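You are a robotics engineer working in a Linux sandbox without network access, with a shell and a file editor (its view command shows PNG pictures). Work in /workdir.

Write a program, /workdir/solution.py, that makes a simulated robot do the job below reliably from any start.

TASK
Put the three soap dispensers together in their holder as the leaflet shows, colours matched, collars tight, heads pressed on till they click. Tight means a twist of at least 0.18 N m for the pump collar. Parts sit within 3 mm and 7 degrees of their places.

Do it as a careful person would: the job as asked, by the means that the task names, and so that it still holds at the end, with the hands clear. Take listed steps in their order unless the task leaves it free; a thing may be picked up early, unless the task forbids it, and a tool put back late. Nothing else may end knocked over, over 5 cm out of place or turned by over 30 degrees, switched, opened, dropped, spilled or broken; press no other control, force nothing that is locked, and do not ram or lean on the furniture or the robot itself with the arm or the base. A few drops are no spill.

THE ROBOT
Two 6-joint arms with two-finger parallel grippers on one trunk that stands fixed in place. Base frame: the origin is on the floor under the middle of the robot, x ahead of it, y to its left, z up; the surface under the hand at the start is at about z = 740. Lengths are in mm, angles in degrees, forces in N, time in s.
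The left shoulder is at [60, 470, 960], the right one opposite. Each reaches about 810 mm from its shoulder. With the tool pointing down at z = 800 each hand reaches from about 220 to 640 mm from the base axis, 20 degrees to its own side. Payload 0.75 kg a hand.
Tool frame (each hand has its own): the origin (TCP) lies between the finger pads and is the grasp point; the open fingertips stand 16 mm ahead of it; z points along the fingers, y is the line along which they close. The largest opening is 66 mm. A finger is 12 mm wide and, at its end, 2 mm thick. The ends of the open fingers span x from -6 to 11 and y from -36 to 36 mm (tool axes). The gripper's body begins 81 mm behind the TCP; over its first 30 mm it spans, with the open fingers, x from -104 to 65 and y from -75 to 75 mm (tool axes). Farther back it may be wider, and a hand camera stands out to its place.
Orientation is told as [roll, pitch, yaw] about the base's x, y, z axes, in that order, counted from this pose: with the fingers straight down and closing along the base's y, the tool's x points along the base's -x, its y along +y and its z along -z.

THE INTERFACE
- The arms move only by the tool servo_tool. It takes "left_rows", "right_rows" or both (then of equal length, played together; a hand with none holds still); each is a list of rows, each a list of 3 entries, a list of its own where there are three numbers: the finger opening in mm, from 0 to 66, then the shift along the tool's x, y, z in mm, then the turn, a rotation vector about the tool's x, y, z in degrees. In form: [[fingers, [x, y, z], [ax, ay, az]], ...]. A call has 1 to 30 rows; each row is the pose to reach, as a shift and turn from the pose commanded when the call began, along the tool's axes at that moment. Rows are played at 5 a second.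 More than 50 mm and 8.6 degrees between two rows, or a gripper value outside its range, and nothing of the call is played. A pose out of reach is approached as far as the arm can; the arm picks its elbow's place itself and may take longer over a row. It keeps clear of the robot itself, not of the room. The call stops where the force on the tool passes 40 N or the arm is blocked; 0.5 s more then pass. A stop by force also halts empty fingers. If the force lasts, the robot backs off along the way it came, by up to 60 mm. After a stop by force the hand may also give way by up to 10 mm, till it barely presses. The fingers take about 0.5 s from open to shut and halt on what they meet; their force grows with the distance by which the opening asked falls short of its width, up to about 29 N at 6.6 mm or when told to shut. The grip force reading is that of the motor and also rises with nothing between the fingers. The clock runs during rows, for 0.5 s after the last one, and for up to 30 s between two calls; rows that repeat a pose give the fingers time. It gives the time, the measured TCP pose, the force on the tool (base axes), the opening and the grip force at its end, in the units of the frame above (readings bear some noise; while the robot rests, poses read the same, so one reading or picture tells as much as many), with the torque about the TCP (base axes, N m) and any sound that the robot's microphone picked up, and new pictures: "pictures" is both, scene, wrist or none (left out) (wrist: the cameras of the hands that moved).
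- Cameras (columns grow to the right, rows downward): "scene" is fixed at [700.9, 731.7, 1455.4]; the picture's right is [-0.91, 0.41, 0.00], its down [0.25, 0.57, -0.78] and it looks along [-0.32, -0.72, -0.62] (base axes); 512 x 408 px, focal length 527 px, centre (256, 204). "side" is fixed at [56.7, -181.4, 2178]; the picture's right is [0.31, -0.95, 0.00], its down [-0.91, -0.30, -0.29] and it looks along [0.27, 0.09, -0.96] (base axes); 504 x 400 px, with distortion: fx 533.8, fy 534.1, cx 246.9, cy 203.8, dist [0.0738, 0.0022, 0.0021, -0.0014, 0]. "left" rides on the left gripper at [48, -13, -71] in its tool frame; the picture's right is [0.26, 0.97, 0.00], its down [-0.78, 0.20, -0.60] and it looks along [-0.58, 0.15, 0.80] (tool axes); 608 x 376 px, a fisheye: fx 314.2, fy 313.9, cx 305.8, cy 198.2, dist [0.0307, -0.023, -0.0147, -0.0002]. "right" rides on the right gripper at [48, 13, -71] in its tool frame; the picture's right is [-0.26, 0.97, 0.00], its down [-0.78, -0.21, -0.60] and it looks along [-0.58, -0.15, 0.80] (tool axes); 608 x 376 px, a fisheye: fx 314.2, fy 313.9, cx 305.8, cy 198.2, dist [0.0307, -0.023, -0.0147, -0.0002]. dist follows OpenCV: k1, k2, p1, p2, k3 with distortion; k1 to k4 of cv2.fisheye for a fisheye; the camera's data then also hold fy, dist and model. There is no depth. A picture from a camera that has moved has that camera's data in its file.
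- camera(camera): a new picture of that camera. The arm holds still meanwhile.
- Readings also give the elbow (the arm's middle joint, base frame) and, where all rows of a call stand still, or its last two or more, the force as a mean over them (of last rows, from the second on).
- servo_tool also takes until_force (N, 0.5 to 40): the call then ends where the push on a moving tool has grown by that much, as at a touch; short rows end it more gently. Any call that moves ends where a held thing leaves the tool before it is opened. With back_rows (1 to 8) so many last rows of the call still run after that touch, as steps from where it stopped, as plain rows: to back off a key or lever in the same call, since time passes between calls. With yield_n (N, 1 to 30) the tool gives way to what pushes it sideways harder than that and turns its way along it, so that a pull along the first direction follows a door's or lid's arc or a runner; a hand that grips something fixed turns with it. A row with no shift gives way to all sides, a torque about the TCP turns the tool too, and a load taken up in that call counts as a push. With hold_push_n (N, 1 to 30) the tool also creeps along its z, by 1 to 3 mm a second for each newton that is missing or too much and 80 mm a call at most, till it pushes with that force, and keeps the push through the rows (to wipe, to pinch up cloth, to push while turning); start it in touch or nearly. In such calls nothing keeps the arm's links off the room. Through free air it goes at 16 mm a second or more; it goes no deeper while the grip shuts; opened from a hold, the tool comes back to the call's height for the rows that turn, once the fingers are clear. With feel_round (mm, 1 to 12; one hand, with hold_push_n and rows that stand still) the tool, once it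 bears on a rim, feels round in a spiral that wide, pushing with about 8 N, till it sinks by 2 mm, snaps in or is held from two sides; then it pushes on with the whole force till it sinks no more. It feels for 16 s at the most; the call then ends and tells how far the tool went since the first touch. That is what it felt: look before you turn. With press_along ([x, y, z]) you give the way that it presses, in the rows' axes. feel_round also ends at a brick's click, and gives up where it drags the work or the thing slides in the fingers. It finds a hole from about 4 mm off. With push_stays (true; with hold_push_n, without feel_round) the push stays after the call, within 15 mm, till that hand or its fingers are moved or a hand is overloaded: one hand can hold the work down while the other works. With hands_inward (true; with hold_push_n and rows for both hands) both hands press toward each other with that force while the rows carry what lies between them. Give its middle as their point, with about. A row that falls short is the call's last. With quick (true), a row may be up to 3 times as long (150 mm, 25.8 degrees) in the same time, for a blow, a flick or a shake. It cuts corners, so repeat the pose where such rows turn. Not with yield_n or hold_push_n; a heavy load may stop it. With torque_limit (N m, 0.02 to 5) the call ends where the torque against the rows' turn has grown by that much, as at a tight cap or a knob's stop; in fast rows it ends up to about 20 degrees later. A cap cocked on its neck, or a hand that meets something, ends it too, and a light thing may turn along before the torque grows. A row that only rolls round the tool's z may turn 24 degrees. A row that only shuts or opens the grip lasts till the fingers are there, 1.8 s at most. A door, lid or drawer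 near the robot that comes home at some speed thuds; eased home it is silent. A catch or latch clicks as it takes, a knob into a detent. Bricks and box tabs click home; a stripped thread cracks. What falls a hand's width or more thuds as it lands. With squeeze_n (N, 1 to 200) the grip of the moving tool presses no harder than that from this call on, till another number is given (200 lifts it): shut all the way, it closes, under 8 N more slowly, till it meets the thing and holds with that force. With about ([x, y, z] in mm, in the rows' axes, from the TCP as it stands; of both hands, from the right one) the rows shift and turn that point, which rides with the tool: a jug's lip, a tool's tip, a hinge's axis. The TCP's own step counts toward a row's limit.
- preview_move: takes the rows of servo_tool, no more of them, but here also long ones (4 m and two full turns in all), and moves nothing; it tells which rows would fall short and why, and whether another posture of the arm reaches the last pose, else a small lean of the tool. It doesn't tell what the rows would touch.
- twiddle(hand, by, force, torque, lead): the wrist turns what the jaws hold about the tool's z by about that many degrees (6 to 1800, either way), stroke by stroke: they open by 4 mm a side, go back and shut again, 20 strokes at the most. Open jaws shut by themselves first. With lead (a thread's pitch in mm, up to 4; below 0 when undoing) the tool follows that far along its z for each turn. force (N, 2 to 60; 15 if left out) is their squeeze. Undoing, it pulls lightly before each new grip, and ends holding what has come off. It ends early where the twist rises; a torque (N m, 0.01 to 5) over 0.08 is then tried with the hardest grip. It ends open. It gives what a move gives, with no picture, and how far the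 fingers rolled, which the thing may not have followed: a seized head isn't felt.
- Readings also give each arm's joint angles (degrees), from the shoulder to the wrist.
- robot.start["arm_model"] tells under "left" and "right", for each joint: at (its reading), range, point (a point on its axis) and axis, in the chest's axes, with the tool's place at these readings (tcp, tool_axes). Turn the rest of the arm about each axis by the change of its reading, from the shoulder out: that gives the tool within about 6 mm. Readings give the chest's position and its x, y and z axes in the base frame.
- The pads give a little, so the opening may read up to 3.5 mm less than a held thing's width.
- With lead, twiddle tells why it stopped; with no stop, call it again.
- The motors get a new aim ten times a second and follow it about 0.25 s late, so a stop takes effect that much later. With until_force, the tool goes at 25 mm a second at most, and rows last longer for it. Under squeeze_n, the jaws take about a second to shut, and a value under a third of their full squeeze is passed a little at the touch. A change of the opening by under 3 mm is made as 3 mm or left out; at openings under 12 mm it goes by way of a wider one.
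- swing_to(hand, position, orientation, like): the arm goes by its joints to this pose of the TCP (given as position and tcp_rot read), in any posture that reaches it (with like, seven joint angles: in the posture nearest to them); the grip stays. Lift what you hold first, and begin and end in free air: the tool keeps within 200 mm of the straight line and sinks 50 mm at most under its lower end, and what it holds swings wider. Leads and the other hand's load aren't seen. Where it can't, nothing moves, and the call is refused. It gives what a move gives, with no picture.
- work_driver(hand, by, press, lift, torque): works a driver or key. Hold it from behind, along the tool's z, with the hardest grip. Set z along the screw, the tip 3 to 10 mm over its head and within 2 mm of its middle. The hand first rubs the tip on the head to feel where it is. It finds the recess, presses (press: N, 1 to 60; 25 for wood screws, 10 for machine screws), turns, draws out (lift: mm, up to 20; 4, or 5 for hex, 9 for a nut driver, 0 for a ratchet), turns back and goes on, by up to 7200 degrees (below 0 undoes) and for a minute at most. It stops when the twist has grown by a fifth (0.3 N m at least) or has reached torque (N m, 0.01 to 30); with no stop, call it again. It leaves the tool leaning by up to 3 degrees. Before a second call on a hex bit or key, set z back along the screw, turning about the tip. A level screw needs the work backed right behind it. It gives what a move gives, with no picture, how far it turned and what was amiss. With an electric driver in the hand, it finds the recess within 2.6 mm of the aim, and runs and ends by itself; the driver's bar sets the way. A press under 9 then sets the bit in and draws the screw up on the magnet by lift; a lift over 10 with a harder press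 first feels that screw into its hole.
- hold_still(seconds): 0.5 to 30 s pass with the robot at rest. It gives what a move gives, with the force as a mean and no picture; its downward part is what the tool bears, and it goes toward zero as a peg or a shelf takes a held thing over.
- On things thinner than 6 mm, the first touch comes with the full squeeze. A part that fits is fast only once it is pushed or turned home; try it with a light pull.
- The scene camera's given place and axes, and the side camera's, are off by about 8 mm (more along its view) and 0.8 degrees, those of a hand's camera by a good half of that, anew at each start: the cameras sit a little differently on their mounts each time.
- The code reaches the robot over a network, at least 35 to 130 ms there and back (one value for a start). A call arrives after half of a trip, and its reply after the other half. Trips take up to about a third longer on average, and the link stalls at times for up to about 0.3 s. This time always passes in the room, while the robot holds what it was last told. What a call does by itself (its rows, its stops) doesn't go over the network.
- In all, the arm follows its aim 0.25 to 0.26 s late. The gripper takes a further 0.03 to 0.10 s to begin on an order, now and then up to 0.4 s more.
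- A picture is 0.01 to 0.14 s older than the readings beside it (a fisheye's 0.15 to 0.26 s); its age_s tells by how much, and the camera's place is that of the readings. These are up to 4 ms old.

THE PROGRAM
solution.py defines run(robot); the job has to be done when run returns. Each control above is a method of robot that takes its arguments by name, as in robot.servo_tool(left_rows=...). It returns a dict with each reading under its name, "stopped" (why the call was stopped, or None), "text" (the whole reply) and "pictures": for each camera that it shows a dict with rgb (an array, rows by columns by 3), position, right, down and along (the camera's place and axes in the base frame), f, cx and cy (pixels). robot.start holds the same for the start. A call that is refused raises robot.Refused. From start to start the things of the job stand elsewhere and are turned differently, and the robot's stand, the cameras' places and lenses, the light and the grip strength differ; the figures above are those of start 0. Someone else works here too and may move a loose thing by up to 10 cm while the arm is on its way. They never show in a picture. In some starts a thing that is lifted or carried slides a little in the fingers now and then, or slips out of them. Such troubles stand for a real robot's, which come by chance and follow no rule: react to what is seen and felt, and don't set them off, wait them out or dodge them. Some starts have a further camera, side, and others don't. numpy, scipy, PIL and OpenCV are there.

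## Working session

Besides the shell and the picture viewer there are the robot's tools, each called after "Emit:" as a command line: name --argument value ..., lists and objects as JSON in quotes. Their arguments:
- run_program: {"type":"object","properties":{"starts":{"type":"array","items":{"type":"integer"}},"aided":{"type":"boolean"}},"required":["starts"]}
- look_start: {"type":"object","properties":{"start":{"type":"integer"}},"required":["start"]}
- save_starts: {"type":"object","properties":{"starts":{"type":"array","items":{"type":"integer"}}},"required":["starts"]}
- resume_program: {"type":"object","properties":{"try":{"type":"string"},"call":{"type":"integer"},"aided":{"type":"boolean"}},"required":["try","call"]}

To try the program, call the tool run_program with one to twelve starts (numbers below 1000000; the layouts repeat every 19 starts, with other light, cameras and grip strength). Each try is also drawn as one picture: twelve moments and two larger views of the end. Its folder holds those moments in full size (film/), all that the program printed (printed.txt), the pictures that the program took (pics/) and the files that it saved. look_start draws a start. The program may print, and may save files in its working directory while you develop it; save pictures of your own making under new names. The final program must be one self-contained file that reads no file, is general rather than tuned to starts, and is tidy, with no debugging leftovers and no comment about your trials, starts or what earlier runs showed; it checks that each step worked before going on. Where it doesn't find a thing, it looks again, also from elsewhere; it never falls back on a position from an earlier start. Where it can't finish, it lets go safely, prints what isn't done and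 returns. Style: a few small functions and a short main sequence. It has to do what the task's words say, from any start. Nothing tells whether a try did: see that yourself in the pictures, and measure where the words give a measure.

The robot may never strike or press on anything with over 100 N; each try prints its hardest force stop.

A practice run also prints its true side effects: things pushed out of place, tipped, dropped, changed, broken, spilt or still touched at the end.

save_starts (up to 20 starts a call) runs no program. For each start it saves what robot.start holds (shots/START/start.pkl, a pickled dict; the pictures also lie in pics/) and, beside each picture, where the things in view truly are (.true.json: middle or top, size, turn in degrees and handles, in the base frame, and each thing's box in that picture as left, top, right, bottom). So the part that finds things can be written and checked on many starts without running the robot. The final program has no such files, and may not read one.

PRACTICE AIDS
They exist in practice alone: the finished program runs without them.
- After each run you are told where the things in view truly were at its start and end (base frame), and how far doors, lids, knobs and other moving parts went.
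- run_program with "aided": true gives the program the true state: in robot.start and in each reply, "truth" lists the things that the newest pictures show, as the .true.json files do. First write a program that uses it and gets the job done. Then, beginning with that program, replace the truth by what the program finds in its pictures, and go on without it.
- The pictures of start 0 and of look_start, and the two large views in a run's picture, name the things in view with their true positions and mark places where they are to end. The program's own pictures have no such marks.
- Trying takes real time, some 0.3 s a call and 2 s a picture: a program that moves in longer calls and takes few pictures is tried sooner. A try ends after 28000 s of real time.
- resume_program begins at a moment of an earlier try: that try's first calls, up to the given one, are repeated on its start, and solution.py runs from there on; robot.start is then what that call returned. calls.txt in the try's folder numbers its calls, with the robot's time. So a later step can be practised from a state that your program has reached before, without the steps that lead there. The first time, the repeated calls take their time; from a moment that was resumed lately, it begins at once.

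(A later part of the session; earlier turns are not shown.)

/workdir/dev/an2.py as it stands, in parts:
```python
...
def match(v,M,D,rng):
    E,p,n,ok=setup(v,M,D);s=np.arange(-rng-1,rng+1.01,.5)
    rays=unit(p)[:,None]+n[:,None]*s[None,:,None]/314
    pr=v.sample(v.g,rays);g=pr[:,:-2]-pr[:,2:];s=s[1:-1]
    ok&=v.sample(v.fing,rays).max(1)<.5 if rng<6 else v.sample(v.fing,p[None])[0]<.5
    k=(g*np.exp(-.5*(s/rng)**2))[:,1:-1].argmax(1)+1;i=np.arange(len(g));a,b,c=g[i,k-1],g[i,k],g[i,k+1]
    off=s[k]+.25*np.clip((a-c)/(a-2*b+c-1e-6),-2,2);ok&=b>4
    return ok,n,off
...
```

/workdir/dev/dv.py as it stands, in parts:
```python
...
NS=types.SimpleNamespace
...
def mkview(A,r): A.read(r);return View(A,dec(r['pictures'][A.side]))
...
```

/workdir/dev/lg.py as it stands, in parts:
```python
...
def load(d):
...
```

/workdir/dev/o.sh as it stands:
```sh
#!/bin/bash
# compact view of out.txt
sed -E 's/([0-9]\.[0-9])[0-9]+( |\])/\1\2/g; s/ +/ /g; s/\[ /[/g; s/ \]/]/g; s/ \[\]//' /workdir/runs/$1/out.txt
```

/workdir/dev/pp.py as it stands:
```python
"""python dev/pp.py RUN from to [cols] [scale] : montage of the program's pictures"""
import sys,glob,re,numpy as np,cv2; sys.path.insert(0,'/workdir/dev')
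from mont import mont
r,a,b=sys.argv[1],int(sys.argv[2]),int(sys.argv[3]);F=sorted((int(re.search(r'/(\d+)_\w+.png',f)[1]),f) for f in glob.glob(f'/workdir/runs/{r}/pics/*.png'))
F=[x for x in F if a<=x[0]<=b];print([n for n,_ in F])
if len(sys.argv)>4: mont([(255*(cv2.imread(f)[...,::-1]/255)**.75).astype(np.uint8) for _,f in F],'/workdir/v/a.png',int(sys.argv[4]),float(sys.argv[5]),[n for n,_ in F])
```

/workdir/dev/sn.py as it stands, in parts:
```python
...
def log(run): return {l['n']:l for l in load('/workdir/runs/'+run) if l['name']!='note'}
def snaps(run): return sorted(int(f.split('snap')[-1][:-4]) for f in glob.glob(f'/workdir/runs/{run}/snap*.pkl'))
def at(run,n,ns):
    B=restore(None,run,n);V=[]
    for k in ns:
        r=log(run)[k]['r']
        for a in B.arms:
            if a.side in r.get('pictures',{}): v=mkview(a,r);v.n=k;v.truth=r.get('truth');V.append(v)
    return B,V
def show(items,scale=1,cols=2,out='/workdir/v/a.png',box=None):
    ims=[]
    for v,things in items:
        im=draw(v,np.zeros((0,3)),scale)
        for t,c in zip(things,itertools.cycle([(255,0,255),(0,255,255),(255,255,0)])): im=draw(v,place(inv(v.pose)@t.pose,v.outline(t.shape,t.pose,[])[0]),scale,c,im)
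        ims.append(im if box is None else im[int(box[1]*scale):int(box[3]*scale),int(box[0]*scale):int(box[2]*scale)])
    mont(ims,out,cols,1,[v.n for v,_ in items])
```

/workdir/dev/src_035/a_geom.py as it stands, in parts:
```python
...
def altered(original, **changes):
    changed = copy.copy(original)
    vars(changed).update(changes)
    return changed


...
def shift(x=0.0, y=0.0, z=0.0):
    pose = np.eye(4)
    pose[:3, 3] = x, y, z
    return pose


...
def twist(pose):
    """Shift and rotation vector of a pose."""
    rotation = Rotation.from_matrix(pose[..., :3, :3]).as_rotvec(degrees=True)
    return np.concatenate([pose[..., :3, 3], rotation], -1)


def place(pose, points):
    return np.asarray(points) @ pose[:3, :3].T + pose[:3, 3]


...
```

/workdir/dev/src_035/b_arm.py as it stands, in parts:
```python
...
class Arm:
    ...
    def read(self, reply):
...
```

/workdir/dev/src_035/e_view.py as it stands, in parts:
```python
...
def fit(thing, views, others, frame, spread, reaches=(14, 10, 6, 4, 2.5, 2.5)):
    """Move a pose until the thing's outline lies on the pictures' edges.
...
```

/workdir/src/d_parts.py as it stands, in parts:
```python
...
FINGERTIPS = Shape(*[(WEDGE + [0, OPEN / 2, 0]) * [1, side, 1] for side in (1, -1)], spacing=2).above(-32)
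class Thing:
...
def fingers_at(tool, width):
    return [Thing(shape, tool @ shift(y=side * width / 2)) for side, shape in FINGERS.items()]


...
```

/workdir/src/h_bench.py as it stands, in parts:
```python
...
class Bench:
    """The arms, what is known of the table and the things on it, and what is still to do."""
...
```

Emit:
run_program --starts '[220,223,213,215,216,217,103,110]' --aided true

```text
start 220: the program ran to its end; ended at 1985 s after 1229 calls; force stops 0; side effects: none; picture: runs/041_start220/film.png
truly, at the start (base frame, mm): cream holder middle [509.0, 85.0, 757.0], turned -112.0 degrees; orange bottle middle [426.0, 293.0, 785.0], turned -143.0 degrees; pump insert middle [466.0, -143.0, 803.0], turned 106.0 degrees; orange name plate middle [298.0, 131.0, 761.0], turned -99.0 degrees; green bottle middle [507.0, 383.0, 785.0], turned 62.0 degrees; pump insert middle [479.0, -186.0, 803.0], turned 106.0 degrees; green name plate middle [319.0, 261.0, 761.0], turned -99.0 degrees; blue bottle middle [298.0, 455.0, 785.0], turned -12.0 degrees; pump insert middle [491.0, -230.0, 803.0], turned 106.0 degrees; blue name plate middle [308.0, 196.0, 761.0], turned -99.0 degrees; pump collar middle [347.0, -274.0, 748.0], turned -29.0 degrees; orange pump head middle [278.0, -259.0, 749.0], turned -154.0 degrees; pump collar middle [271.0, -161.0, 748.0], turned 21.0 degrees; green pump head middle [369.0, -177.0, 749.0], turned -123.0 degrees; pump collar middle [577.0, -169.0, 748.0], turned 28.0 degrees; blue pump head middle [690.0, -285.0, 749.0], turned 24.0 degrees
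truly, at the end (base frame, mm): cream holder middle [363.0, -18.0, 757.0], turned -111.0 degrees; orange bottle middle [405.0, 53.0, 795.0], turned -111.0 degrees; pump insert middle [377.0, -23.0, 821.0], turned 104.0 degrees; orange name plate middle [357.0, 70.0, 767.0], turned -111.0 degrees; green bottle middle [377.0, -23.0, 795.0], turned 69.0 degrees; pump insert middle [405.0, 53.0, 821.0], turned 136.0 degrees; green name plate middle [328.0, -4.0, 767.0], turned 69.0 degrees; blue bottle middle [347.0, -98.0, 795.0], turned 160.0 degrees; pump insert middle [347.0, -97.0, 821.0], turned 129.0 degrees; blue name plate middle [298.0, -79.0, 767.0], turned -111.0 degrees; pump collar middle [347.0, -98.0, 837.0], turned -11.0 degrees; orange pump head middle [395.0, 57.0, 872.0], turned -111.0 degrees; pump collar middle [377.0, -23.0, 837.0], turned -8.0 degrees; green pump head middle [366.0, -19.0, 872.0], turned -111.0 degrees; pump collar middle [405.0, 53.0, 837.0], turned -8.0 degrees; blue pump head middle [337.0, -93.0, 871.0], turned -112.0 degrees
Trouble: the pump head (orange) is not where it should be.
Not done: nothing

start 223: the program ran to its end; ended at 2748 s after 1585 calls; force stops 0; side effects: none; picture: runs/041_start223/film.png
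truly, at the start (base frame, mm): cream holder middle [482.0, 20.0, 757.0], turned -85.0 degrees; orange bottle middle [614.0, 79.0, 785.0], turned -146.0 degrees; pump insert middle [479.0, -163.0, 803.0], turned 100.0 degrees; orange name plate middle [471.0, 261.0, 761.0], turned -98.0 degrees; green bottle middle [703.0, 360.0, 785.0], turned 110.0 degrees; pump insert middle [486.0, -208.0, 803.0], turned 100.0 degrees; green name plate middle [489.0, 392.0, 761.0], turned -98.0 degrees; blue bottle middle [617.0, -9.0, 785.0], turned -4.0 degrees; pump insert middle [494.0, -252.0, 803.0], turned 100.0 degrees; blue name plate middle [480.0, 327.0, 761.0], turned -98.0 degrees; pump collar middle [588.0, -276.0, 748.0], turned 46.0 degrees; orange pump head middle [311.0, -363.0, 749.0], turned 4.0 degrees; pump collar middle [384.0, -170.0, 748.0], turned 119.0 degrees; green pump head middle [593.0, -107.0, 749.0], turned -126.0 degrees; pump collar middle [613.0, -344.0, 748.0], turned -63.0 degrees; blue pump head middle [339.0, -26.0, 749.0], turned -124.0 degrees
truly, at the end (base frame, mm): cream holder middle [362.0, -44.0, 757.0], turned -90.0 degrees; orange bottle middle [328.0, 333.0, 765.0], turned -61.0 degrees; pump insert middle [305.0, 320.0, 764.0], turned -61.0 degrees; orange name plate middle [325.0, 36.0, 767.0], turned -90.0 degrees; green bottle middle [375.0, -44.0, 795.0], turned 90.0 degrees; pump insert middle [375.0, -44.0, 821.0], turned 131.0 degrees; green name plate middle [324.0, -44.0, 767.0], turned -90.0 degrees; blue bottle middle [376.0, -124.0, 795.0], turned 0.0 degrees; pump insert middle [376.0, -123.0, 821.0], turned 105.0 degrees; blue name plate middle [324.0, -124.0, 767.0], turned -90.0 degrees; pump collar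 middle [375.0, -44.0, 837.0], turned -65.0 degrees; orange pump head middle [255.0, 286.0, 768.0], turned 102.0 degrees; pump collar middle [291.0, 313.0, 765.0], turned -61.0 degrees; green pump head middle [364.0, -44.0, 872.0], turned -91.0 degrees; pump collar middle [376.0, -124.0, 837.0], turned -43.0 degrees; blue pump head middle [365.0, -123.0, 872.0], turned -90.0 degrees
Trouble: the collar (green) is not where it should be.
Trouble: the pump head (orange) is not where it should be.
The pump head (orange) is not found.
Not done: pump head (orange)

start 213: the program ran to its end; ended at 2113 s after 1383 calls; force stops 0; side effects: none; picture: runs/041_start213/film.png
truly, at the start (base frame, mm): cream holder middle [472.0, 11.0, 757.0], turned -93.0 degrees; orange bottle middle [598.0, 33.0, 785.0], turned 133.0 degrees; pump insert middle [519.0, -185.0, 803.0], turned 67.0 degrees; orange name plate middle [384.0, 210.0, 761.0], turned -92.0 degrees; green bottle middle [545.0, 274.0, 785.0], turned 38.0 degrees; pump insert middle [501.0, -226.0, 803.0], turned 67.0 degrees; green name plate middle [389.0, 342.0, 761.0], turned -92.0 degrees; blue bottle middle [305.0, 309.0, 785.0], turned 154.0 degrees; pump insert middle [484.0, -268.0, 803.0], turned 67.0 degrees; blue name plate middle [386.0, 276.0, 761.0], turned -92.0 degrees; pump collar middle [383.0, -300.0, 748.0], turned -171.0 degrees; orange pump head middle [630.0, -233.0, 749.0], turned -110.0 degrees; pump collar middle [622.0, -60.0, 748.0], turned 61.0 degrees; green pump head middle [590.0, -410.0, 749.0], turned -24.0 degrees; pump collar middle [324.0, 15.0, 748.0], turned -155.0 degrees; blue pump head middle [375.0, -179.0, 749.0], turned 54.0 degrees
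truly, at the end (base frame, mm): cream holder middle [379.0, -40.0, 757.0], turned -78.0 degrees; orange bottle middle [377.0, 42.0, 795.0], turned 102.0 degrees; pump insert middle [394.0, -36.0, 821.0], turned 111.0 degrees; orange name plate middle [326.0, 31.0, 767.0], turned 101.0 degrees; green bottle middle [394.0, -36.0, 795.0], turned 12.0 degrees; pump insert middle [377.0, 42.0, 821.0], turned 119.0 degrees; green name plate middle [342.0, -48.0, 767.0], turned 102.0 degrees; blue bottle middle [409.0, -116.0, 795.0], turned -78.0 degrees; pump insert middle [409.0, -116.0, 821.0], turned 84.0 degrees; blue name plate middle [358.0, -125.0, 767.0], turned -78.0 degrees; pump collar middle [394.0, -36.0, 837.0], turned -156.0 degrees; orange pump head middle [366.0, 40.0, 871.0], turned -78.0 degrees; pump collar middle [409.0, -116.0, 837.0], turned -170.0 degrees; green pump head middle [383.0, -38.0, 871.0], turned -78.0 degrees; pump collar middle [377.0, 42.0, 837.0], turned -144.0 degrees; blue pump head middle [398.0, -118.0, 871.0], turned -78.0 degrees
Trouble: the bottle (orange) is not where it should be.
Not done: nothing

start 215: the program ran to its end; ended at 1854 s after 1245 calls; force stops 0; side effects: none; picture: runs/041_start215/film.png
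truly, at the start (base frame, mm): cream holder middle [509.0, -95.0, 757.0], turned -119.0 degrees; orange bottle middle [477.0, 108.0, 785.0], turned 19.0 degrees; pump insert middle [563.0, -287.0, 803.0], turned 87.0 degrees; orange name plate middle [346.0, 113.0, 761.0], turned -77.0 degrees; green bottle middle [418.0, 368.0, 785.0], turned 10.0 degrees; pump insert middle [560.0, -332.0, 803.0], turned 87.0 degrees; green name plate middle [316.0, 242.0, 761.0], turned -77.0 degrees; blue bottle middle [550.0, 203.0, 785.0], turned -172.0 degrees; pump insert middle [557.0, -377.0, 803.0], turned 87.0 degrees; blue name plate middle [331.0, 177.0, 761.0], turned -77.0 degrees; pump collar middle [454.0, -412.0, 748.0], turned 128.0 degrees; orange pump head middle [366.0, -298.0, 749.0], turned -137.0 degrees; pump collar middle [391.0, -504.0, 748.0], turned -27.0 degrees; green pump head middle [399.0, -425.0, 749.0], turned 173.0 degrees; pump collar middle [468.0, -508.0, 748.0], turned -119.0 degrees; blue pump head middle [395.0, -360.0, 749.0], turned 87.0 degrees
truly, at the end (base frame, mm): cream holder middle [377.0, -116.0, 757.0], turned -100.0 degrees; orange bottle middle [405.0, -39.0, 795.0], turned -10.0 degrees; pump insert middle [377.0, -198.0, 821.0], turned 110.0 degrees; orange name plate middle [353.0, -30.0, 767.0], turned -100.0 degrees; green bottle middle [390.0, -119.0, 795.0], turned 80.0 degrees; pump insert middle [405.0, -39.0, 821.0], turned 124.0 degrees; green name plate middle [339.0, -110.0, 767.0], turned 81.0 degrees; blue bottle middle [377.0, -197.0, 795.0], turned 170.0 degrees; pump insert middle [391.0, -118.0, 821.0], turned 127.0 degrees; blue name plate middle [326.0, -188.0, 767.0], turned 80.0 degrees; pump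 collar middle [377.0, -197.0, 837.0], turned 148.0 degrees; orange pump head middle [394.0, -37.0, 872.0], turned -100.0 degrees; pump collar middle [405.0, -39.0, 837.0], turned 18.0 degrees; green pump head middle [380.0, -117.0, 871.0], turned -100.0 degrees; pump collar middle [390.0, -119.0, 837.0], turned -76.0 degrees; blue pump head middle [366.0, -196.0, 871.0], turned -101.0 degrees
Not done: nothing

start 216: the program ran to its end; ended at 1927 s after 1332 calls; force stops 0; side effects: none; picture: runs/041_start216/film.png
truly, at the start (base frame, mm): cream holder middle [347.0, -103.0, 757.0], turned -79.0 degrees; orange bottle middle [411.0, 340.0, 785.0], turned 54.0 degrees; pump insert middle [478.0, -346.0, 803.0], turned 96.0 degrees; orange name plate middle [426.0, 117.0, 761.0], turned -112.0 degrees; green bottle middle [543.0, -38.0, 785.0], turned -13.0 degrees; pump insert middle [482.0, -390.0, 803.0], turned 96.0 degrees; green name plate middle [475.0, 240.0, 761.0], turned -112.0 degrees; blue bottle middle [571.0, 129.0, 785.0], turned 34.0 degrees; pump insert middle [487.0, -435.0, 803.0], turned 96.0 degrees; blue name plate middle [450.0, 179.0, 761.0], turned -112.0 degrees; pump collar middle [506.0, -246.0, 748.0], turned -44.0 degrees; orange pump head middle [431.0, -525.0, 749.0], turned 91.0 degrees; pump collar middle [277.0, -464.0, 748.0], turned 99.0 degrees; green pump head middle [396.0, -301.0, 749.0], turned -31.0 degrees; pump collar middle [518.0, -124.0, 748.0], turned 109.0 degrees; blue pump head middle [593.0, -229.0, 749.0], turned -22.0 degrees
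truly, at the end (base frame, mm): cream holder middle [366.0, -121.0, 757.0], turned -79.0 degrees; orange bottle middle [366.0, -39.0, 795.0], turned 11.0 degrees; pump insert middle [366.0, -39.0, 821.0], turned 145.0 degrees; orange name plate middle [314.0, -50.0, 767.0], turned -79.0 degrees; green bottle middle [380.0, -119.0, 795.0], turned -169.0 degrees; pump insert middle [379.0, -119.0, 821.0], turned 118.0 degrees; green name plate middle [329.0, -127.0, 767.0], turned -79.0 degrees; blue bottle middle [396.0, -198.0, 795.0], turned 11.0 degrees; pump insert middle [396.0, -197.0, 821.0], turned 137.0 degrees; blue name plate middle [344.0, -206.0, 767.0], turned -80.0 degrees; pump collar middle [380.0, -119.0, 837.0], turned -36.0 degrees; orange pump head middle [355.0, -41.0, 871.0], turned -78.0 degrees; pump collar middle [396.0, -198.0, 837.0], turned 136.0 degrees; green pump head middle [369.0, -121.0, 872.0], turned -79.0 degrees; pump collar middle [366.0, -39.0, 837.0], turned 135.0 degrees; blue pump head middle [386.0, -199.0, 872.0], turned -79.0 degrees
Not done: nothing

start 217: the program ran to its end; ended at 2446 s after 1468 calls; force stops 0; side effects: none; picture: runs/041_start217/film.png
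truly, at the start (base frame, mm): cream holder middle [415.0, -134.0, 757.0], turned -105.0 degrees; orange bottle middle [579.0, -143.0, 785.0], turned 111.0 degrees; pump insert middle [460.0, -321.0, 803.0], turned 87.0 degrees; orange name plate middle [269.0, -19.0, 761.0], turned -97.0 degrees; green bottle middle [525.0, 88.0, 785.0], turned -89.0 degrees; pump insert middle [458.0, -366.0, 803.0], turned 87.0 degrees; green name plate middle [285.0, 112.0, 761.0], turned -97.0 degrees; blue bottle middle [481.0, 325.0, 785.0], turned 134.0 degrees; pump insert middle [456.0, -411.0, 803.0], turned 87.0 degrees; blue name plate middle [277.0, 46.0, 761.0], turned -97.0 degrees; pump collar middle [452.0, -476.0, 748.0], turned -90.0 degrees; orange pump head middle [307.0, -411.0, 749.0], turned -80.0 degrees; pump collar middle [291.0, -229.0, 748.0], turned 26.0 degrees; green pump head middle [573.0, -296.0, 749.0], turned 27.0 degrees; pump collar middle [664.0, -384.0, 748.0], turned 5.0 degrees; blue pump head middle [361.0, -472.0, 749.0], turned 135.0 degrees
truly, at the end (base frame, mm): cream holder middle [377.0, -42.0, 757.0], turned -91.0 degrees; orange bottle middle [392.0, 38.0, 795.0], turned 179.0 degrees; pump insert middle [393.0, 38.0, 821.0], turned 140.0 degrees; orange name plate middle [341.0, 39.0, 767.0], turned 89.0 degrees; green bottle middle [392.0, -43.0, 795.0], turned 179.0 degrees; pump insert middle [390.0, -123.0, 821.0], turned 116.0 degrees; green name plate middle [339.0, -42.0, 767.0], turned -91.0 degrees; blue bottle middle [390.0, -123.0, 795.0], turned 179.0 degrees; pump insert middle [392.0, -44.0, 821.0], turned 120.0 degrees; blue name plate middle [338.0, -122.0, 767.0], turned 89.0 degrees; pump collar middle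 [390.0, -123.0, 837.0], turned -143.0 degrees; orange pump head middle [382.0, 38.0, 872.0], turned -90.0 degrees; pump collar middle [392.0, 38.0, 837.0], turned 54.0 degrees; green pump head middle [379.0, -49.0, 867.0], turned -72.0 degrees; pump collar middle [392.0, -43.0, 837.0], turned 42.0 degrees; blue pump head middle [380.0, -122.0, 872.0], turned -90.0 degrees
Trouble: the pump head (green) is not where it should be.
The pump head (green) is not found.
Not done: pump head (green)

start 103: the program ran to its end; ended at 4027 s after 1971 calls; force stops 0; side effects: none; picture: runs/041_start103/film.png
truly, at the start (base frame, mm): cream holder middle [415.0, -134.0, 757.0], turned -105.0 degrees; orange bottle middle [579.0, -143.0, 785.0], turned 111.0 degrees; pump insert middle [460.0, -321.0, 803.0], turned 87.0 degrees; orange name plate middle [269.0, -19.0, 761.0], turned -97.0 degrees; green bottle middle [525.0, 88.0, 785.0], turned -89.0 degrees; pump insert middle [458.0, -366.0, 803.0], turned 87.0 degrees; green name plate middle [285.0, 112.0, 761.0], turned -97.0 degrees; blue bottle middle [481.0, 325.0, 785.0], turned 134.0 degrees; pump insert middle [456.0, -411.0, 803.0], turned 87.0 degrees; blue name plate middle [277.0, 46.0, 761.0], turned -97.0 degrees; pump collar middle [452.0, -476.0, 748.0], turned -90.0 degrees; orange pump head middle [307.0, -411.0, 749.0], turned -80.0 degrees; pump collar middle [291.0, -229.0, 748.0], turned 26.0 degrees; green pump head middle [573.0, -296.0, 749.0], turned 27.0 degrees; pump collar middle [664.0, -384.0, 748.0], turned 5.0 degrees; blue pump head middle [361.0, -472.0, 749.0], turned 135.0 degrees
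truly, at the end (base frame, mm): cream holder middle [378.0, -42.0, 757.0], turned -92.0 degrees; orange bottle middle [323.0, 136.0, 765.0], turned -91.0 degrees; pump insert middle [324.0, 162.0, 764.0], turned -1.0 degrees; orange name plate middle [343.0, 40.0, 767.0], turned 88.0 degrees; green bottle middle [392.0, -43.0, 795.0], turned 178.0 degrees; pump insert middle [389.0, -123.0, 821.0], turned 118.0 degrees; green name plate middle [341.0, -41.0, 767.0], turned 88.0 degrees; blue bottle middle [389.0, -122.0, 795.0], turned -92.0 degrees; pump insert middle [392.0, -43.0, 821.0], turned 130.0 degrees; blue name plate middle [338.0, -120.0, 767.0], turned 88.0 degrees; pump collar middle [324.0, 178.0, 765.0], turned 179.0 degrees; orange pump head middle [397.0, 147.0, 749.0], turned 9.0 degrees; pump collar middle [389.0, -122.0, 837.0], turned 20.0 degrees; green pump head middle [379.0, -48.0, 867.0], turned -68.0 degrees; pump collar middle [392.0, -43.0, 837.0], turned 45.0 degrees; blue pump head middle [375.0, -124.0, 867.0], turned -83.0 degrees
Trouble: the bottle (orange) is not where it should be.
Trouble: the pump head (orange) is not where it should be.
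Trouble: the pump head (green) is not where it should be.
The pump head (green) is not found.
Trouble: the pump head (blue) is not where it should be.
The pump head (blue) is not found.
Trouble: the collar (orange) is not where it should be.
Trouble: the collar (orange) is not where it should be.
Trouble: the collar (orange) is not where it should be.
Trouble: the collar (orange) is not where it should be.
Trouble: the collar (orange) is not where it should be.
Not done: pump head (blue), pump head (green), pump head (orange)

start 110: the program ran to its end; ended at 2299 s after 1498 calls; force stops 0; side effects: none; picture: runs/041_start110/film.png
truly, at the start (base frame, mm): cream holder middle [433.0, 74.0, 757.0], turned 174.0 degrees; orange bottle middle [516.0, 388.0, 785.0], turned -10.0 degrees; pump insert middle [505.0, -181.0, 803.0], turned 73.0 degrees; orange name plate middle [385.0, 192.0, 761.0], turned -89.0 degrees; green bottle middle [573.0, 230.0, 785.0], turned 79.0 degrees; pump insert middle [492.0, -224.0, 803.0], turned 73.0 degrees; green name plate middle [383.0, 324.0, 761.0], turned -89.0 degrees; blue bottle middle [330.0, -41.0, 785.0], turned 14.0 degrees; pump insert middle [478.0, -267.0, 803.0], turned 73.0 degrees; blue name plate middle [384.0, 258.0, 761.0], turned -89.0 degrees; pump collar middle [621.0, 51.0, 748.0], turned 3.0 degrees; orange pump head middle [375.0, -210.0, 749.0], turned -136.0 degrees; pump collar middle [393.0, -112.0, 748.0], turned -119.0 degrees; green pump head middle [411.0, -31.0, 749.0], turned -112.0 degrees; pump collar middle [616.0, -68.0, 748.0], turned -62.0 degrees; blue pump head middle [626.0, -293.0, 749.0], turned -46.0 degrees
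truly, at the end (base frame, mm): cream holder middle [363.0, -41.0, 757.0], turned -81.0 degrees; orange bottle middle [366.0, 40.0, 795.0], turned -81.0 degrees; pump insert middle [390.0, -118.0, 821.0], turned 96.0 degrees; orange name plate middle [314.0, 32.0, 767.0], turned -81.0 degrees; green bottle middle [377.0, -38.0, 795.0], turned 9.0 degrees; pump insert middle [377.0, -39.0, 821.0], turned 96.0 degrees; green name plate middle [326.0, -47.0, 767.0], turned 99.0 degrees; blue bottle middle [390.0, -118.0, 795.0], turned 8.0 degrees; pump insert middle [366.0, 40.0, 821.0], turned 97.0 degrees; blue name plate middle [338.0, -125.0, 767.0], turned -81.0 degrees; pump collar middle [377.0, -38.0, 837.0], turned 7.0 degrees; orange pump head middle [355.0, 38.0, 871.0], turned -82.0 degrees; pump collar middle [366.0, 40.0, 837.0], turned -117.0 degrees; green pump head middle [366.0, -40.0, 871.0], turned -82.0 degrees; pump collar middle [390.0, -118.0, 837.0], turned -44.0 degrees; blue pump head middle [379.0, -119.0, 872.0], turned -83.0 degrees
Trouble: the left arm stopped: stopped in row 8 (left hand): the held thing left the tool; the commanded pose is now the measured one.
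Not done: nothing
```

```bash
cd /workdir; cat > dev/hd3.py <<'E'
import glob,re,sys,numpy as np
num=lambda s:[float(x) for x in re.findall(r'-?\d+\.?\d*(?:e-?\d+)?',s)]
for f in sorted(glob.glob(f'/workdir/runs/{sys.argv[1]}_*/out.txt')):
    cur='';out=[];d=None;ph=0
    for l in open(f):
        m=re.match(r'\[(\d+) \d+\] +(\w+) ?(.*)',l)
        if not m: continue
        n,k,r=m.groups()
        if k=='INSTALL': cur=r
        if 'head' not in cur: continue
        if k=='grasp': lean=num(r)[0]
        if k=='down': d=num(r);out.append(f'\n{f.split("start")[1][:3]} {n} {cur[11]}{lean:.0f} z{d[2]:.1f}')
        if k=='press' and d: x=num(r);out.append(f'{d[2]+x[3]:.0f}'+'*'*('True' in r));F=x[6]
        if k=='PEEK' and 'collar' in r: x=num(r);out.append(f'[F{F:.0f} off{np.hypot(x[7]-x[12],x[8]-x[13]):.0f} t{x[11]:.0f} top{x[10]-881:.0f}]')
        if k=='PULL': x=num(r);out.append(f'P{x[2]:.0f} {x[3]:.2f}/{x[4]:.2f}')
        if k=='TRUE' and d: out.append(f'T{num(r)[-1]:.0f}')
        if k=='TROUBLE': out.append('TR');d=None
    print(*out,end='')
E
python dev/hd3.py 041
```

```text
103 823 o0 z7.2 7 7 7 [F15 off4 t3 top11] P23 0.98/0.09 
103 851 o0 z7.4 7 7 6 [F16 off5 t2 top10] P18 0.96/0.13 
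103 880 o0 z6.7 7 6 1 7 6 6 5 4 3 -8 -16 -16 -17 T33 TR 
103 1008 g0 z10.6 10 10 10 [F18 off6 t2 top10] P19 1.00/0.45 
103 1032 g0 z10.5 10 10 3 [F10 off3 t41 top11] P18 0.10/0.50 9 9 8 8 8 7 -13 -13 -13 -14 T47 TR 
103 1259 b30 z9.9 10 9 8 [F15 off4 t32 top12] P20 0.34/0.79 -0 -5 -10 -10 -10 -11 -13 -14 -15 -17 T47 TR TR TR TR TR TR
110 999 o10 z11.6 10 10 10 [F14 off4 t1 top10] P24 1.00/0.15 
110 1029 o10 z8.0 8 6 5 [F16 off1 t0 top4] P18 0.08/0.97 8 8 7 3* T0 
110 1092 g20 z10.9 11 10 10 [F17 off4 t1 top10] P18 0.92/0.15 
110 1120 g20 z10.5 10 10 10 [F15 off3 t1 top11] P20 0.92/0.13 
110 1148 g20 z10.3 10 10 10 [F16 off3 t1 top10] P19 0.90/0.13 
110 1177 g20 z8.6 6 6 5 [F16 off1 t0 top5] P16 0.54/0.79 9 8 8 8 3* T0 
110 1238 b30 z9.9 10 9 9 [F18 off4 t0 top10] P21 0.98/0.12 
110 1261 b30 z9.8 10 9 9 [F18 off4 t1 top10] P20 0.94/0.10 
110 1288 b30 z9.5 9 9 9 [F15 off3 t2 top10] P22 0.98/0.13 
110 1313 b30 z7.8 7 5 4 [F16 off1 t2 top5] P21 0.40/0.92 -4 -9 -14 -14 -14 -14 -15 -15 -16 -19* T5
213 835 o20 z8.1 8 8 8 [F16 off4 t0 top10] P16 1.00/0.32 
213 862 o20 z8.1 8 8 8 [F18 off3 t1 top10] P18 0.98/0.28 
213 892 o20 z5.5 4 3 2 5 5 3 1* T1 
213 937 g0 z8.3 8 8 8 [F16 off4 t2 top11] P18 0.85/0.31 
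213 962 g0 z8.5 8 8 8 [F16 off4 t1 top11] P19 0.97/0.30 
213 990 g0 z8.4 8 8 8 [F15 off3 t1 top11] P19 0.97/0.47 
213 1018 g0 z6.1 5 4 3 [F15 off0 t1 top5] P17 0.26/0.88 6 6 6 5 3 1* T0 
213 1109 b30 z9.7 10 9 9 [F16 off6 t2 top10] P19 0.98/0.26 
213 1133 b30 z9.6 10 9 9 [F18 off4 t1 top10] P20 1.00/0.35 
213 1161 b30 z5.3 5 4 4 [F16 off1 t1 top5] P18 0.53/0.89 5 5 5 4 0* T1
215 756 o0 z9.5 9 9 9 [F18 off4 t1 top10] P18 0.90/0.45 
215 780 o0 z10.2 10 10 10 [F16 off5 t1 top11] P17 1.00/0.52 
215 808 o0 z7.9 7 5 4 [F14 off1 t3 top6] P18 0.50/0.90 7 7 7 6 2* T2 
215 868 g0 z10.2 10 10 10 [F14 off4 t0 top10] P22 0.85/0.05 
215 891 g0 z10.1 10 10 10 [F16 off3 t0 top10] P21 0.81/0.10 
215 913 g0 z10.1 10 10 10 [F16 off3 t1 top10] P21 0.91/0.39 
215 940 g0 z5.6 5 5 4 [F15 off1 t1 top5] P19 0.55/1.00 5 5 4 1* T0 
215 1002 b30 z10.1 10 10 9 [F16 off4 t0 top10] P22 0.90/0.13 
215 1025 b30 z10.0 10 10 9 [F15 off5 t2 top10] P21 0.94/0.16 
215 1051 b30 z5.5 5 5 4 [F14 off1 t1 top5] P21 0.26/0.73 5 5 5 4 0* T1
216 720 o0 z10.0 10 10 10 [F18 off3 t0 top10] P19 1.00/0.52 
216 745 o0 z9.9 10 10 10 [F16 off3 t0 top10] P20 1.00/0.24 
216 771 o0 z10.5 10 10 10 [F15 off4 t1 top10] P21 1.00/0.10 
216 797 o0 z7.3 6 5 5 [F13 off1 t1 top5] P18 0.14/0.92 7 7 7 6 2* T0 
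216 887 g0 z10.6 10 10 10 [F16 off4 t1 top11] P22 0.98/0.28 
216 909 g0 z10.8 11 11 11 [F16 off4 t1 top10] P21 1.00/0.27 
216 932 g0 z10.7 11 11 11 [F16 off4 t1 top11] P19 0.97/0.35 
216 957 g0 z8.3 8 7 6 [F13 off0 t1 top6] P18 0.27/0.97 8 8 8 7 7 3* T2 
216 1020 b30 z11.1 11 10 10 [F21 off4 t0 top10] P20 0.94/0.13 
216 1046 b30 z10.1 10 10 10 [F17 off4 t1 top10] P20 0.88/0.12 
216 1069 b30 z10.6 10 10 10 [F20 off3 t1 top10] P21 0.91/0.15 
216 1097 b30 z6.8 6 6 5 [F14 off0 t1 top5] P20 0.40/0.91 -1 -6 -11 -14 -14 -14 -15 -15 -19* T7
217 816 o0 z9.4 9 9 9 [F17 off5 t2 top11] P19 0.85/0.47 
217 847 o0 z9.4 9 9 9 [F17 off4 t8 top14] P19 0.89/0.44 
217 877 o0 z9.3 9 9 9 [F17 off6 t2 top11] P19 0.83/0.22 
217 907 o0 z5.7 5 5 4 [F16 off1 t2 top6] P18 0.03/0.74 6 6 5 4 1* T2 
217 969 g0 z10.5 10 10 8 [F15 off5 t14 top12] P18 0.27/0.95 10 10 9 6 5 5 4 3 -2 -19 T41 TR 
217 1194 b30 z10.1 10 10 10 [F19 off4 t1 top10] P20 0.96/0.14 
217 1217 b30 z10.1 10 10 10 [F17 off5 t0 top10] P20 0.91/0.11 
217 1243 b30 z7.4 6 5 4 [F14 off1 t1 top5] P20 0.40/0.87 -2 -7 -12 -12 -12 -12 -13 -13 -17* T5 T5TR 
220 868 g0 z9.8 10 10 9 [F19 off4 t3 top11] P18 0.86/0.17 
220 894 g0 z7.7 7 5 4 [F14 off1 t2 top6] P17 0.35/1.00 8 8 7 6 5 -1* T1 
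220 993 b30 z9.6 10 10 7 [F13 off5 t24 top19] P19 0.44/0.92 9 9 8 7 7 7 7 -6 -13 -13 T5 10 9 8 6* T3 
220 1082 o30 z6.1 6 4 4 [F14 off1 t1 top6] P15 0.18/0.74 -8 -10 -10 -10 -11 -12 -16* T3
223 943 o0 z10.2 10 10 9 [F15 off6 t28 top21] P20 0.07/0.88 10 10 10 9 9 8 3 -2 -13 -14 T24 TR 
223 1198 g0 z9.1 9 9 9 [F15 off5 t0 top10] P20 1.00/0.46 
223 1226 g0 z7.0 5 4 4 [F14 off1 t1 top5] P17 0.41/0.90 7 7 6 2* T2 
223 1316 b40 z10.5 10 10 10 [F17 off4 t1 top11] P20 0.90/0.11 
223 1345 b40 z10.5 10 10 10 [F18 off4 t2 top11] P20 0.94/0.15 
223 1371 b40 z8.3 6 6 5 [F14 off1 t2 top5] P16 0.54/0.79 8 8 8 8 4* T3
```

```bash
cd /workdir && dev/r.sh 041_start103 780 830 track; grep -h -A3 -E "down" runs/024_start19/out.txt | grep -E '^\[9[0-3]' | head -3 | cut -c1-120; for f in runs/0{26,33,34,41}_*/out.txt; do awk '/INSTALL/{h=($0~/head/)} h&&/\] +grip /{print FILENAME, $0}' $f; done | python -c "
import sys,re,numpy as np
L=[l for l in sys.stdin]; print(L[0])
X=np.array([[float(v) for v in re.findall(r'-?\d+\.?\d*',l.split('grip')[1])] for l in L]);np.set_printoptions(precision=2,suppress=True);print(len(X),np.percentile(X,[0,2,16,50,84,98,100],axis=0))"; grep -n 'say("grip"' -B12 -A3 src/j_skill.py | grep say; python dev/pp.py 041_start103 830 900 3 0.8
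```

```text
[783 1303] recheck pump head (orange) [2.5 -3.8 0.4 -0. 0. 4.2]
[788 1324] recheck pump head (orange) [-10.7 0. -0.6 -0. 0. 0.5]
[796 1334] grasp left 0.0 [-0.4 0.7 -0.1 0.1 0.2 0.3] 22.6
[802 1349] grip [0.6 4.2 1.6 0.2 -2.6 -1.2] 0.76
[802 1349] recheck collar (orange) [-5.9 1.4 -0.4 -0. 0. 1.6]
[816 1366] rim [-0.3 0.5 9.9]
[823 1373] down [1.9 -0.4 7.2] [0.7 -1.1 8.2]
[824 1374] press 12 [-0.2 0.5 -0.] [-3.3 3.4 8.4] False 22.6
[825 1376] press 16 [-0.1 0.5 -0.2] [-3.8 5.3 12.8] False 22.6
[826 1377] press 20 [-0.3 0.4 -0.6] [1. 0.9 14.9] False 22.6
[827 1378] PEEK before pull [388.6 40.4 868.8] [0.3 0.9 15.] 22.6 head [395.7 41.] [871.0, 892.0] 3 collar [395.0, 37.0, 837.0] 0 False
[827 1378] HEIGHT 6.76
[829 1381] PULL [1.1 -1.1 22.6] 0.9 0.09
[930 1408] down [ 2.1 -2.7  9.8] [-2.3  3.1  5.7]
[934 1413] TRUE green pump head [  9.9   3.2 128. ] [841.0, 896.0] 37.0 59
[934 1413]    track pump head (green) 0 0 [ 5.2 -2.4 -0.   0.   0.  -2.6] 0.22
runs/026_start26/out.txt [761 1225] grip [-0.   0.2 -0.8  0.4 -1.2  0. ] 0.91

182 [[-1.8  -1.1  -3.8  -1.6  -2.8  -5.9   0.7 ]
 [-1.4  -0.84 -1.9  -1.14 -2.2  -5.    0.73]
 [-0.5  -0.2  -0.7  -0.4  -1.2  -1.5   0.83]
 [-0.    0.   -0.    0.05 -0.25 -0.1   0.9 ]
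 [ 0.4   0.5   0.8   0.6   0.7   0.6   0.94]
 [ 1.18  4.2   1.64  1.2   4.51  4.18  0.97]
 [ 1.7   4.3   2.2   1.5   9.5   9.4   0.99]]
33:            say("grip", twist(inv(pad) @ pose @ inv(held)), share)
[843, 848, 860, 862, 888, 890, 892, 894]
```

View /workdir/v/a.png

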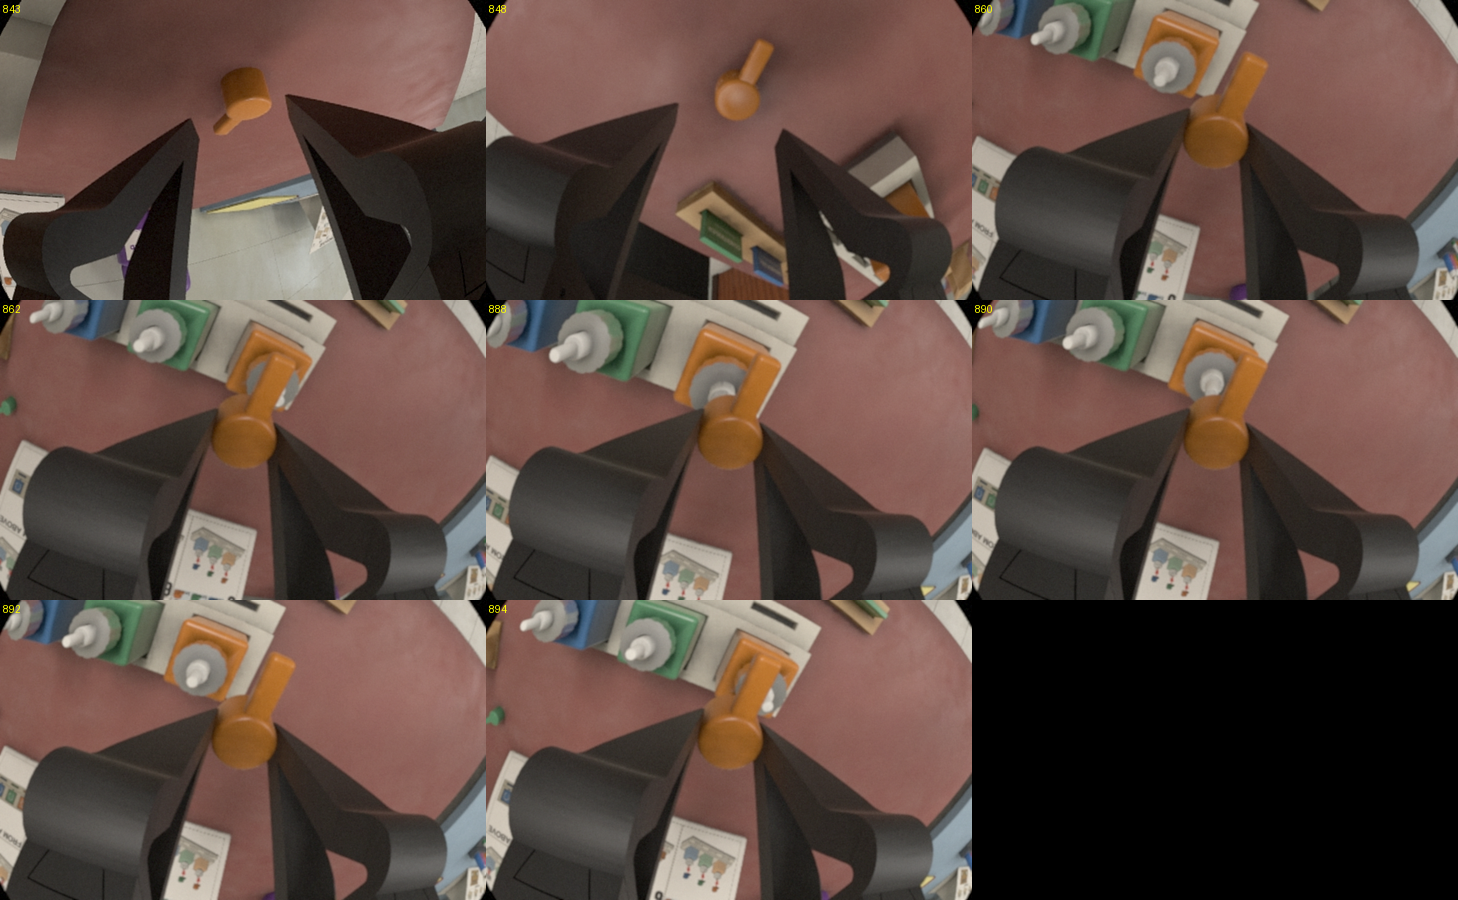

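```bash
cd /workdir && for r in 030_start103 033_start103 034_start103 041_start103; do dev/o.sh $r | head -4 | cut -c1-200; done; cat > /tmp/a.py <<'E'
exec(open('/workdir/dev/sn.py').read())
run='041_start103'
L=log(run);B=Bench(NS(start=L[0]['r']))
V=[mkview(a,l['r']) for n,l in L.items() if 0<n<60 for a in B.arms if a.side in l['r'].get('pictures',{})][:20]
arm=B.arms[1];items=[]
for k,view in enumerate(V[10:]):
  view.n=k
  for x in (-4,4):
    for y in (-4,4):
        tool,share=fit(Thing(FINGERTIPS, view.tool @ shift(x, y), "black"), [altered(view, in_hand=[])], [], view.pose,(6, 6, 6, 0.3, 0.3, 0.3), (30, 20, 14, 10, 6, 4, 2.5, 2.5))
        print(f'{share:.2f}',twist(inv(arm.eye) @ inv(tool) @ view.pose)[:3].round(1),end=' ')
  print(k)
E
python /tmp/a.py
```

```text
[41 105] holder [409.6 -132.8 740. -0. -0. -104.8] ['r', 'r', 'r', 'r', 'l', 'l', 'l', 'l'] [1.1 0.1 0.2 -2.1 0.6 1.5] [1.7 -0.2 0.1 -5.4 1.6 2.3]
[41 105] MISSING
[41 105] slide [409.6 -132.8 740. -0. -0. -104.8] [370. -40. 740. -0. -0. -90.] [0. 0.]
[43 122] track holder 0 0 0 0.9 0.94
[41 104] holder [409. -133.2 740. -0. -0. -104.8] ['r', 'r', 'r', 'r', 'l', 'l', 'l', 'l'] [1.1 0.1 0.2 -2.2 0.7 1.5] [1.6 -0.3 0.3 -5.4 1.5 2.3]
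[41 104] MISSING
[41 104] slide [409. -133.2 740. -0. -0. -104.8] [370. -40. 740. 0. 0. -90.] [-0. 0.]
[43 123] track holder 0 0 0 0.9 0.97
[41 105] holder [409.6 -133.5 740. -0. -0. -104.9] ['r', 'r', 'r', 'r', 'l', 'l', 'l', 'l'] [1. 0.1 0.2 -2.2 0.7 1.6] [1.6 -0.2 0.1 -5.3 1.5 2.2]
[41 105] MISSING
[41 105] slide [409.6 -133.5 740. -0. -0. -104.9] [370. -40. 740. 0. 0. -90.] [-0. 0.]
[43 123] track holder 0 0 0 0.9 0.99
[41 105] holder [409.4 -133.6 740. -0. -0. -104.8] ['r', 'r', 'r', 'r', 'l', 'l', 'l', 'l'] [1.1 0.1 0.1 -2.2 0.7 1.5] [1.6 -0.2 0.2 -5.4 1.4 2.2]
[41 105] MISSING
[41 105] slide [409.4 -133.6 740. -0. -0. -104.8] [370. -40. 740. -0. -0. -90.] [0. 0.]
[43 125] track holder 0 0 0 0.9 0.97
1.00 [ 0.6 -1.4 -4.6] 1.00 [ 0.5 -1.4 -4.6] 1.00 [ 0.6 -1.4 -4.6] 1.00 [ 0.5 -1.4 -4.6] 0
0.99 [ 0.8 -1.5 -4.2] 0.99 [ 0.7 -1.5 -4.2] 0.99 [ 0.8 -1.5 -4.2] 0.99 [ 0.7 -1.5 -4.2] 1
0.99 [ 0.6 -1.4 -4.7] 0.99 [ 0.6 -1.4 -4.7] 0.99 [ 0.6 -1.4 -4.7] 0.99 [ 0.6 -1.4 -4.7] 2
0.98 [ 0.7 -1.6 -4.2] 0.97 [ 0.7 -1.6 -4.2] 0.98 [ 0.8 -1.6 -4.2] 0.97 [ 0.7 -1.6 -4.1] 3
0.98 [ 0.8 -1.6 -4.3] 0.98 [ 0.7 -1.5 -4.3] 0.98 [ 0.8 -1.5 -4.3] 0.98 [ 0.7 -1.5 -4.3] 4
0.97 [ 0.7 -1.5 -4.2] 0.97 [ 0.7 -1.5 -4.2] 0.97 [ 0.7 -1.5 -4.2] 0.97 [ 0.7 -1.5 -4.2] 5
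1.00 [ 0.8 -1.5 -4.3] 1.00 [ 0.8 -1.5 -4.3] 1.00 [ 0.8 -1.5 -4.3] 1.00 [ 0.8 -1.5 -4.3] 6
0.98 [ 0.8 -1.5 -4.2] 0.99 [ 0.7 -1.5 -4.2] 0.98 [ 0.8 -1.5 -4.2] 0.99 [ 0.7 -1.5 -4.2] 7
1.00 [ 0.7 -1.5 -4.2] 1.00 [ 0.7 -1.5 -4.2] 1.00 [ 0.7 -1.5 -4.2] 1.00 [ 0.7 -1.5 -4.2] 8
1.00 [ 0.7 -1.5 -4.2] 1.00 [ 0.7 -1.6 -4.2] 1.00 [ 0.8 -1.5 -4.2] 1.00 [ 0.7 -1.6 -4.2] 9
```

```bash
cd /workdir && for r in 033_start103 034_start103 041_start103; do echo $r; dev/o.sh $r | grep -A1 -E "grasp left" --no-group-separator | cut -c1-100 >/dev/null; dev/o.sh $r | awk '/INSTALL/{c=$4" "$5" "$6} / grasp /{s=$4;l=$5} / grip /&&s=="left"{print c,l,$0}' | head -12; done; cat > /tmp/a.py <<'E'
exec(open('/workdir/dev/sn.py').read())
run='041_start103'
B,V=at(run,826,[800,802]);arm=B.arms[1];h=arm.load
print(twist(inv(arm.mount)@arm.eye))
v=V[0];v2=altered(v,in_hand=v.in_hand[:2]);v3=altered(v,in_hand=[])
show([(v2,[h.at(v.tool@inv(arm.grip))]),(v3,fingers_at(v.tool,22.6))],2.5,2,box=(160,40,460,260))
E
python /tmp/a.py
```

```text
033_start103
bottle (green)  10.2 [132 259] grip [0.4 4.5 -0.6 -0.3 -0.1 0.2] 0.77
bottle (blue)  0.1 [171 312] grip [-0.4 4.4 -0.1 0.6 0.1 -0.2] 0.97
pump head (orange) 0.0 [759 1247] grip [-0. 4.2 1.5 1.1 -2.3 -1.] 0.8
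name plate (green) 24.9 [1004 1656] grip [0.5 3.7 0.7 -1.8 -0. -0.9] 0.68
034_start103
bottle (green)  20.2 [177 313] grip [-1. 4.5 -0.7 -0.2 -0.7 -0.] 0.87
bottle (blue)  0.1 [219 368] grip [0.5 4.4 0.2 0.1 -0.1 -0.2] 0.96
name plate (green) 25.0 [1047 1708] grip [-0.7 3.9 2. -1.3 0.1 -0.9] 0.66
041_start103
bottle (green)  20.1 [131 313] grip [-1.2 4.5 -1.2 -0.3 -0.3 0.2] 0.89
bottle (blue)  29.9 [176 376] grip [0.3 4.4 0.8 0.8 0.7 0.5] 0.98
bottle (blue)  29.9 [192 396] grip [-0.1 0.1 0. -0.3 -0.8 -0.2] 0.98
bottle (blue)  29.9 [209 417] grip [0.1 0. 0. 0.1 0. -0.] 1.0
pump head (orange) 0.0 [802 1349] grip [0.6 4.2 1.6 0.2 -2.6 -1.2] 0.76
pump head (orange) 0.0 [833 1387] grip [-0.2 0.2 -0.4 1.2 -0.1 -0.8] 0.73
pump head (orange) 0.0 [861 1421] grip [0.1 -0.3 -0.5 -1.1 -2.8 -0.6] 0.75
pump head (orange) 0.0 [1484 2997] grip [-0.1 4.3 1.3 1.3 -1.6 -4.6] 0.9
pump head (orange) 0.0 [1486 3005] grip [-0.2 0.1 0.3 -0.5 0.5 0.2] 0.89
pump head (orange) 0.0 [1558 3164] grip [-0.8 4.2 0.2 0.1 2.4 1.5] 0.75
pump head (orange) 0.0 [1561 3174] grip [-0.1 0.3 0.6 -0.3 -0.1 0.6] 0.85
pump head (orange) 0.0 [1633 3330] grip [0.2 4.1 1.3 -0.1 -1.4 -2.3] 0.88
[ 3.43 -0.03  0.72 -0.31  0.39 -0.02]
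```

View /workdir/v/a.png

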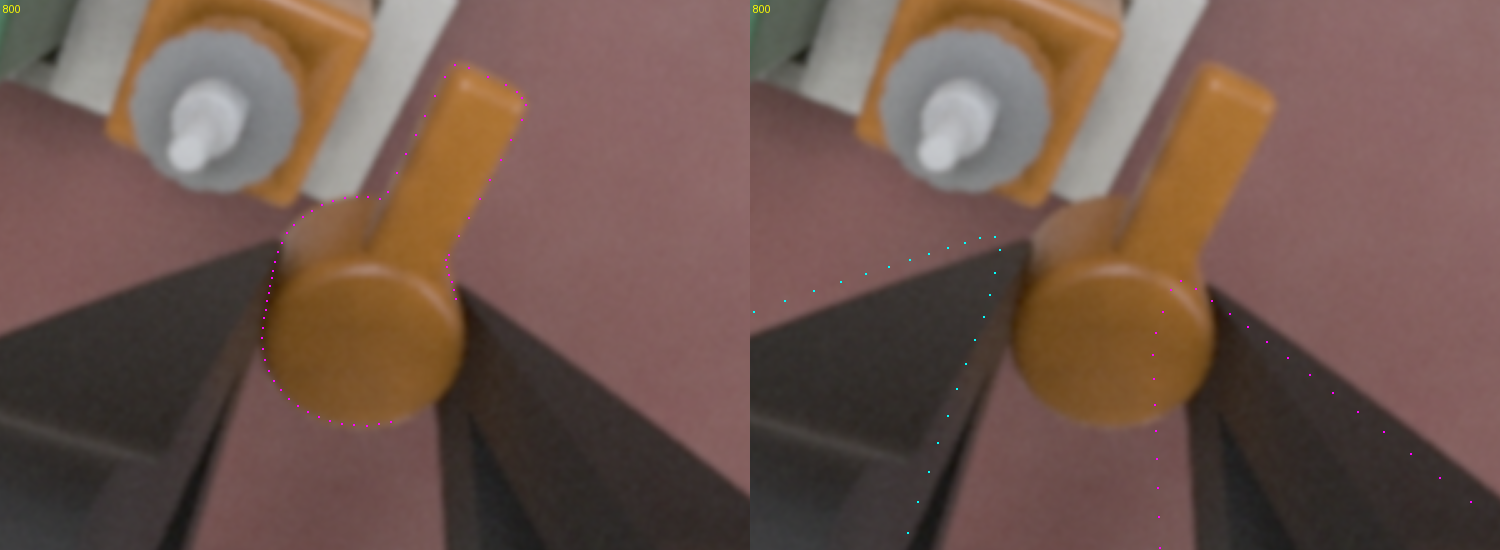

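```bash
cd /workdir && cat > /tmp/a.py <<'E'
exec(open('/workdir/dev/sn.py').read())
import os
seen={};
for run in sorted(os.listdir('runs')):
    if run[:3]<'023' or not snaps(run) or run[:3]=='035': continue
    S=pickle.load(open(f'runs/{run}/snap{snaps(run)[0]}.pkl','rb'))
    if 'mount' not in S['arms'][0]: continue
    seen[run.split('start')[1]]=[(run,a['side'][0],(place(a['eye']@inv(a['mount']),[2.5,0,10])-[2.5,0,10]),a['offsets']) for a in S['arms']]
R=sorted((x for v in seen.values() for x in v),key=lambda x:-norm(x[2]));print(len(R))
for r in R[:8]: print(*r)
print(np.std([r[2] for r in R],0),np.std([r[3] for r in R],0))
E
python /tmp/a.py; sed -n '/^def calibrate_joints/,$p' src/f_calib.py | head -20 >/dev/null
```

```text
118
041_start103 l [0.23 4.16 0.31] [ 1.59 -0.23  0.23 -5.38  1.39  2.2 ]
023_start8 l [0.04 2.96 0.41] [ 1.77 -0.28  0.1  -5.28  1.55  2.86]
041_start217 l [0.17 2.81 0.3 ] [ 1.78 -0.34  0.19 -5.3   1.52  2.64]
026_start27 l [0.31 2.52 0.18] [ 1.82 -0.35  0.19 -5.29  1.52  2.69]
025_start38 l [0.43 1.83 0.01] [ 0.29 -0.22  0.15 -2.34 -0.58 -0.62]
023_start10 l [-0.47  1.42 -0.18] [ 0.8  -0.03  0.22 -2.32  0.16 -1.92]
023_start11 r [ 0.23 -1.37  0.04] [ 0.01  0.01 -0.07  0.98 -1.13  0.82]
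023_start9 l [0.1  1.32 0.14] [ 1.   -0.13 -0.32 -1.41  1.22 -3.23]
[0.32 0.7  0.18] [0.81 0.22 0.23 2.35 1.16 1.92]
```

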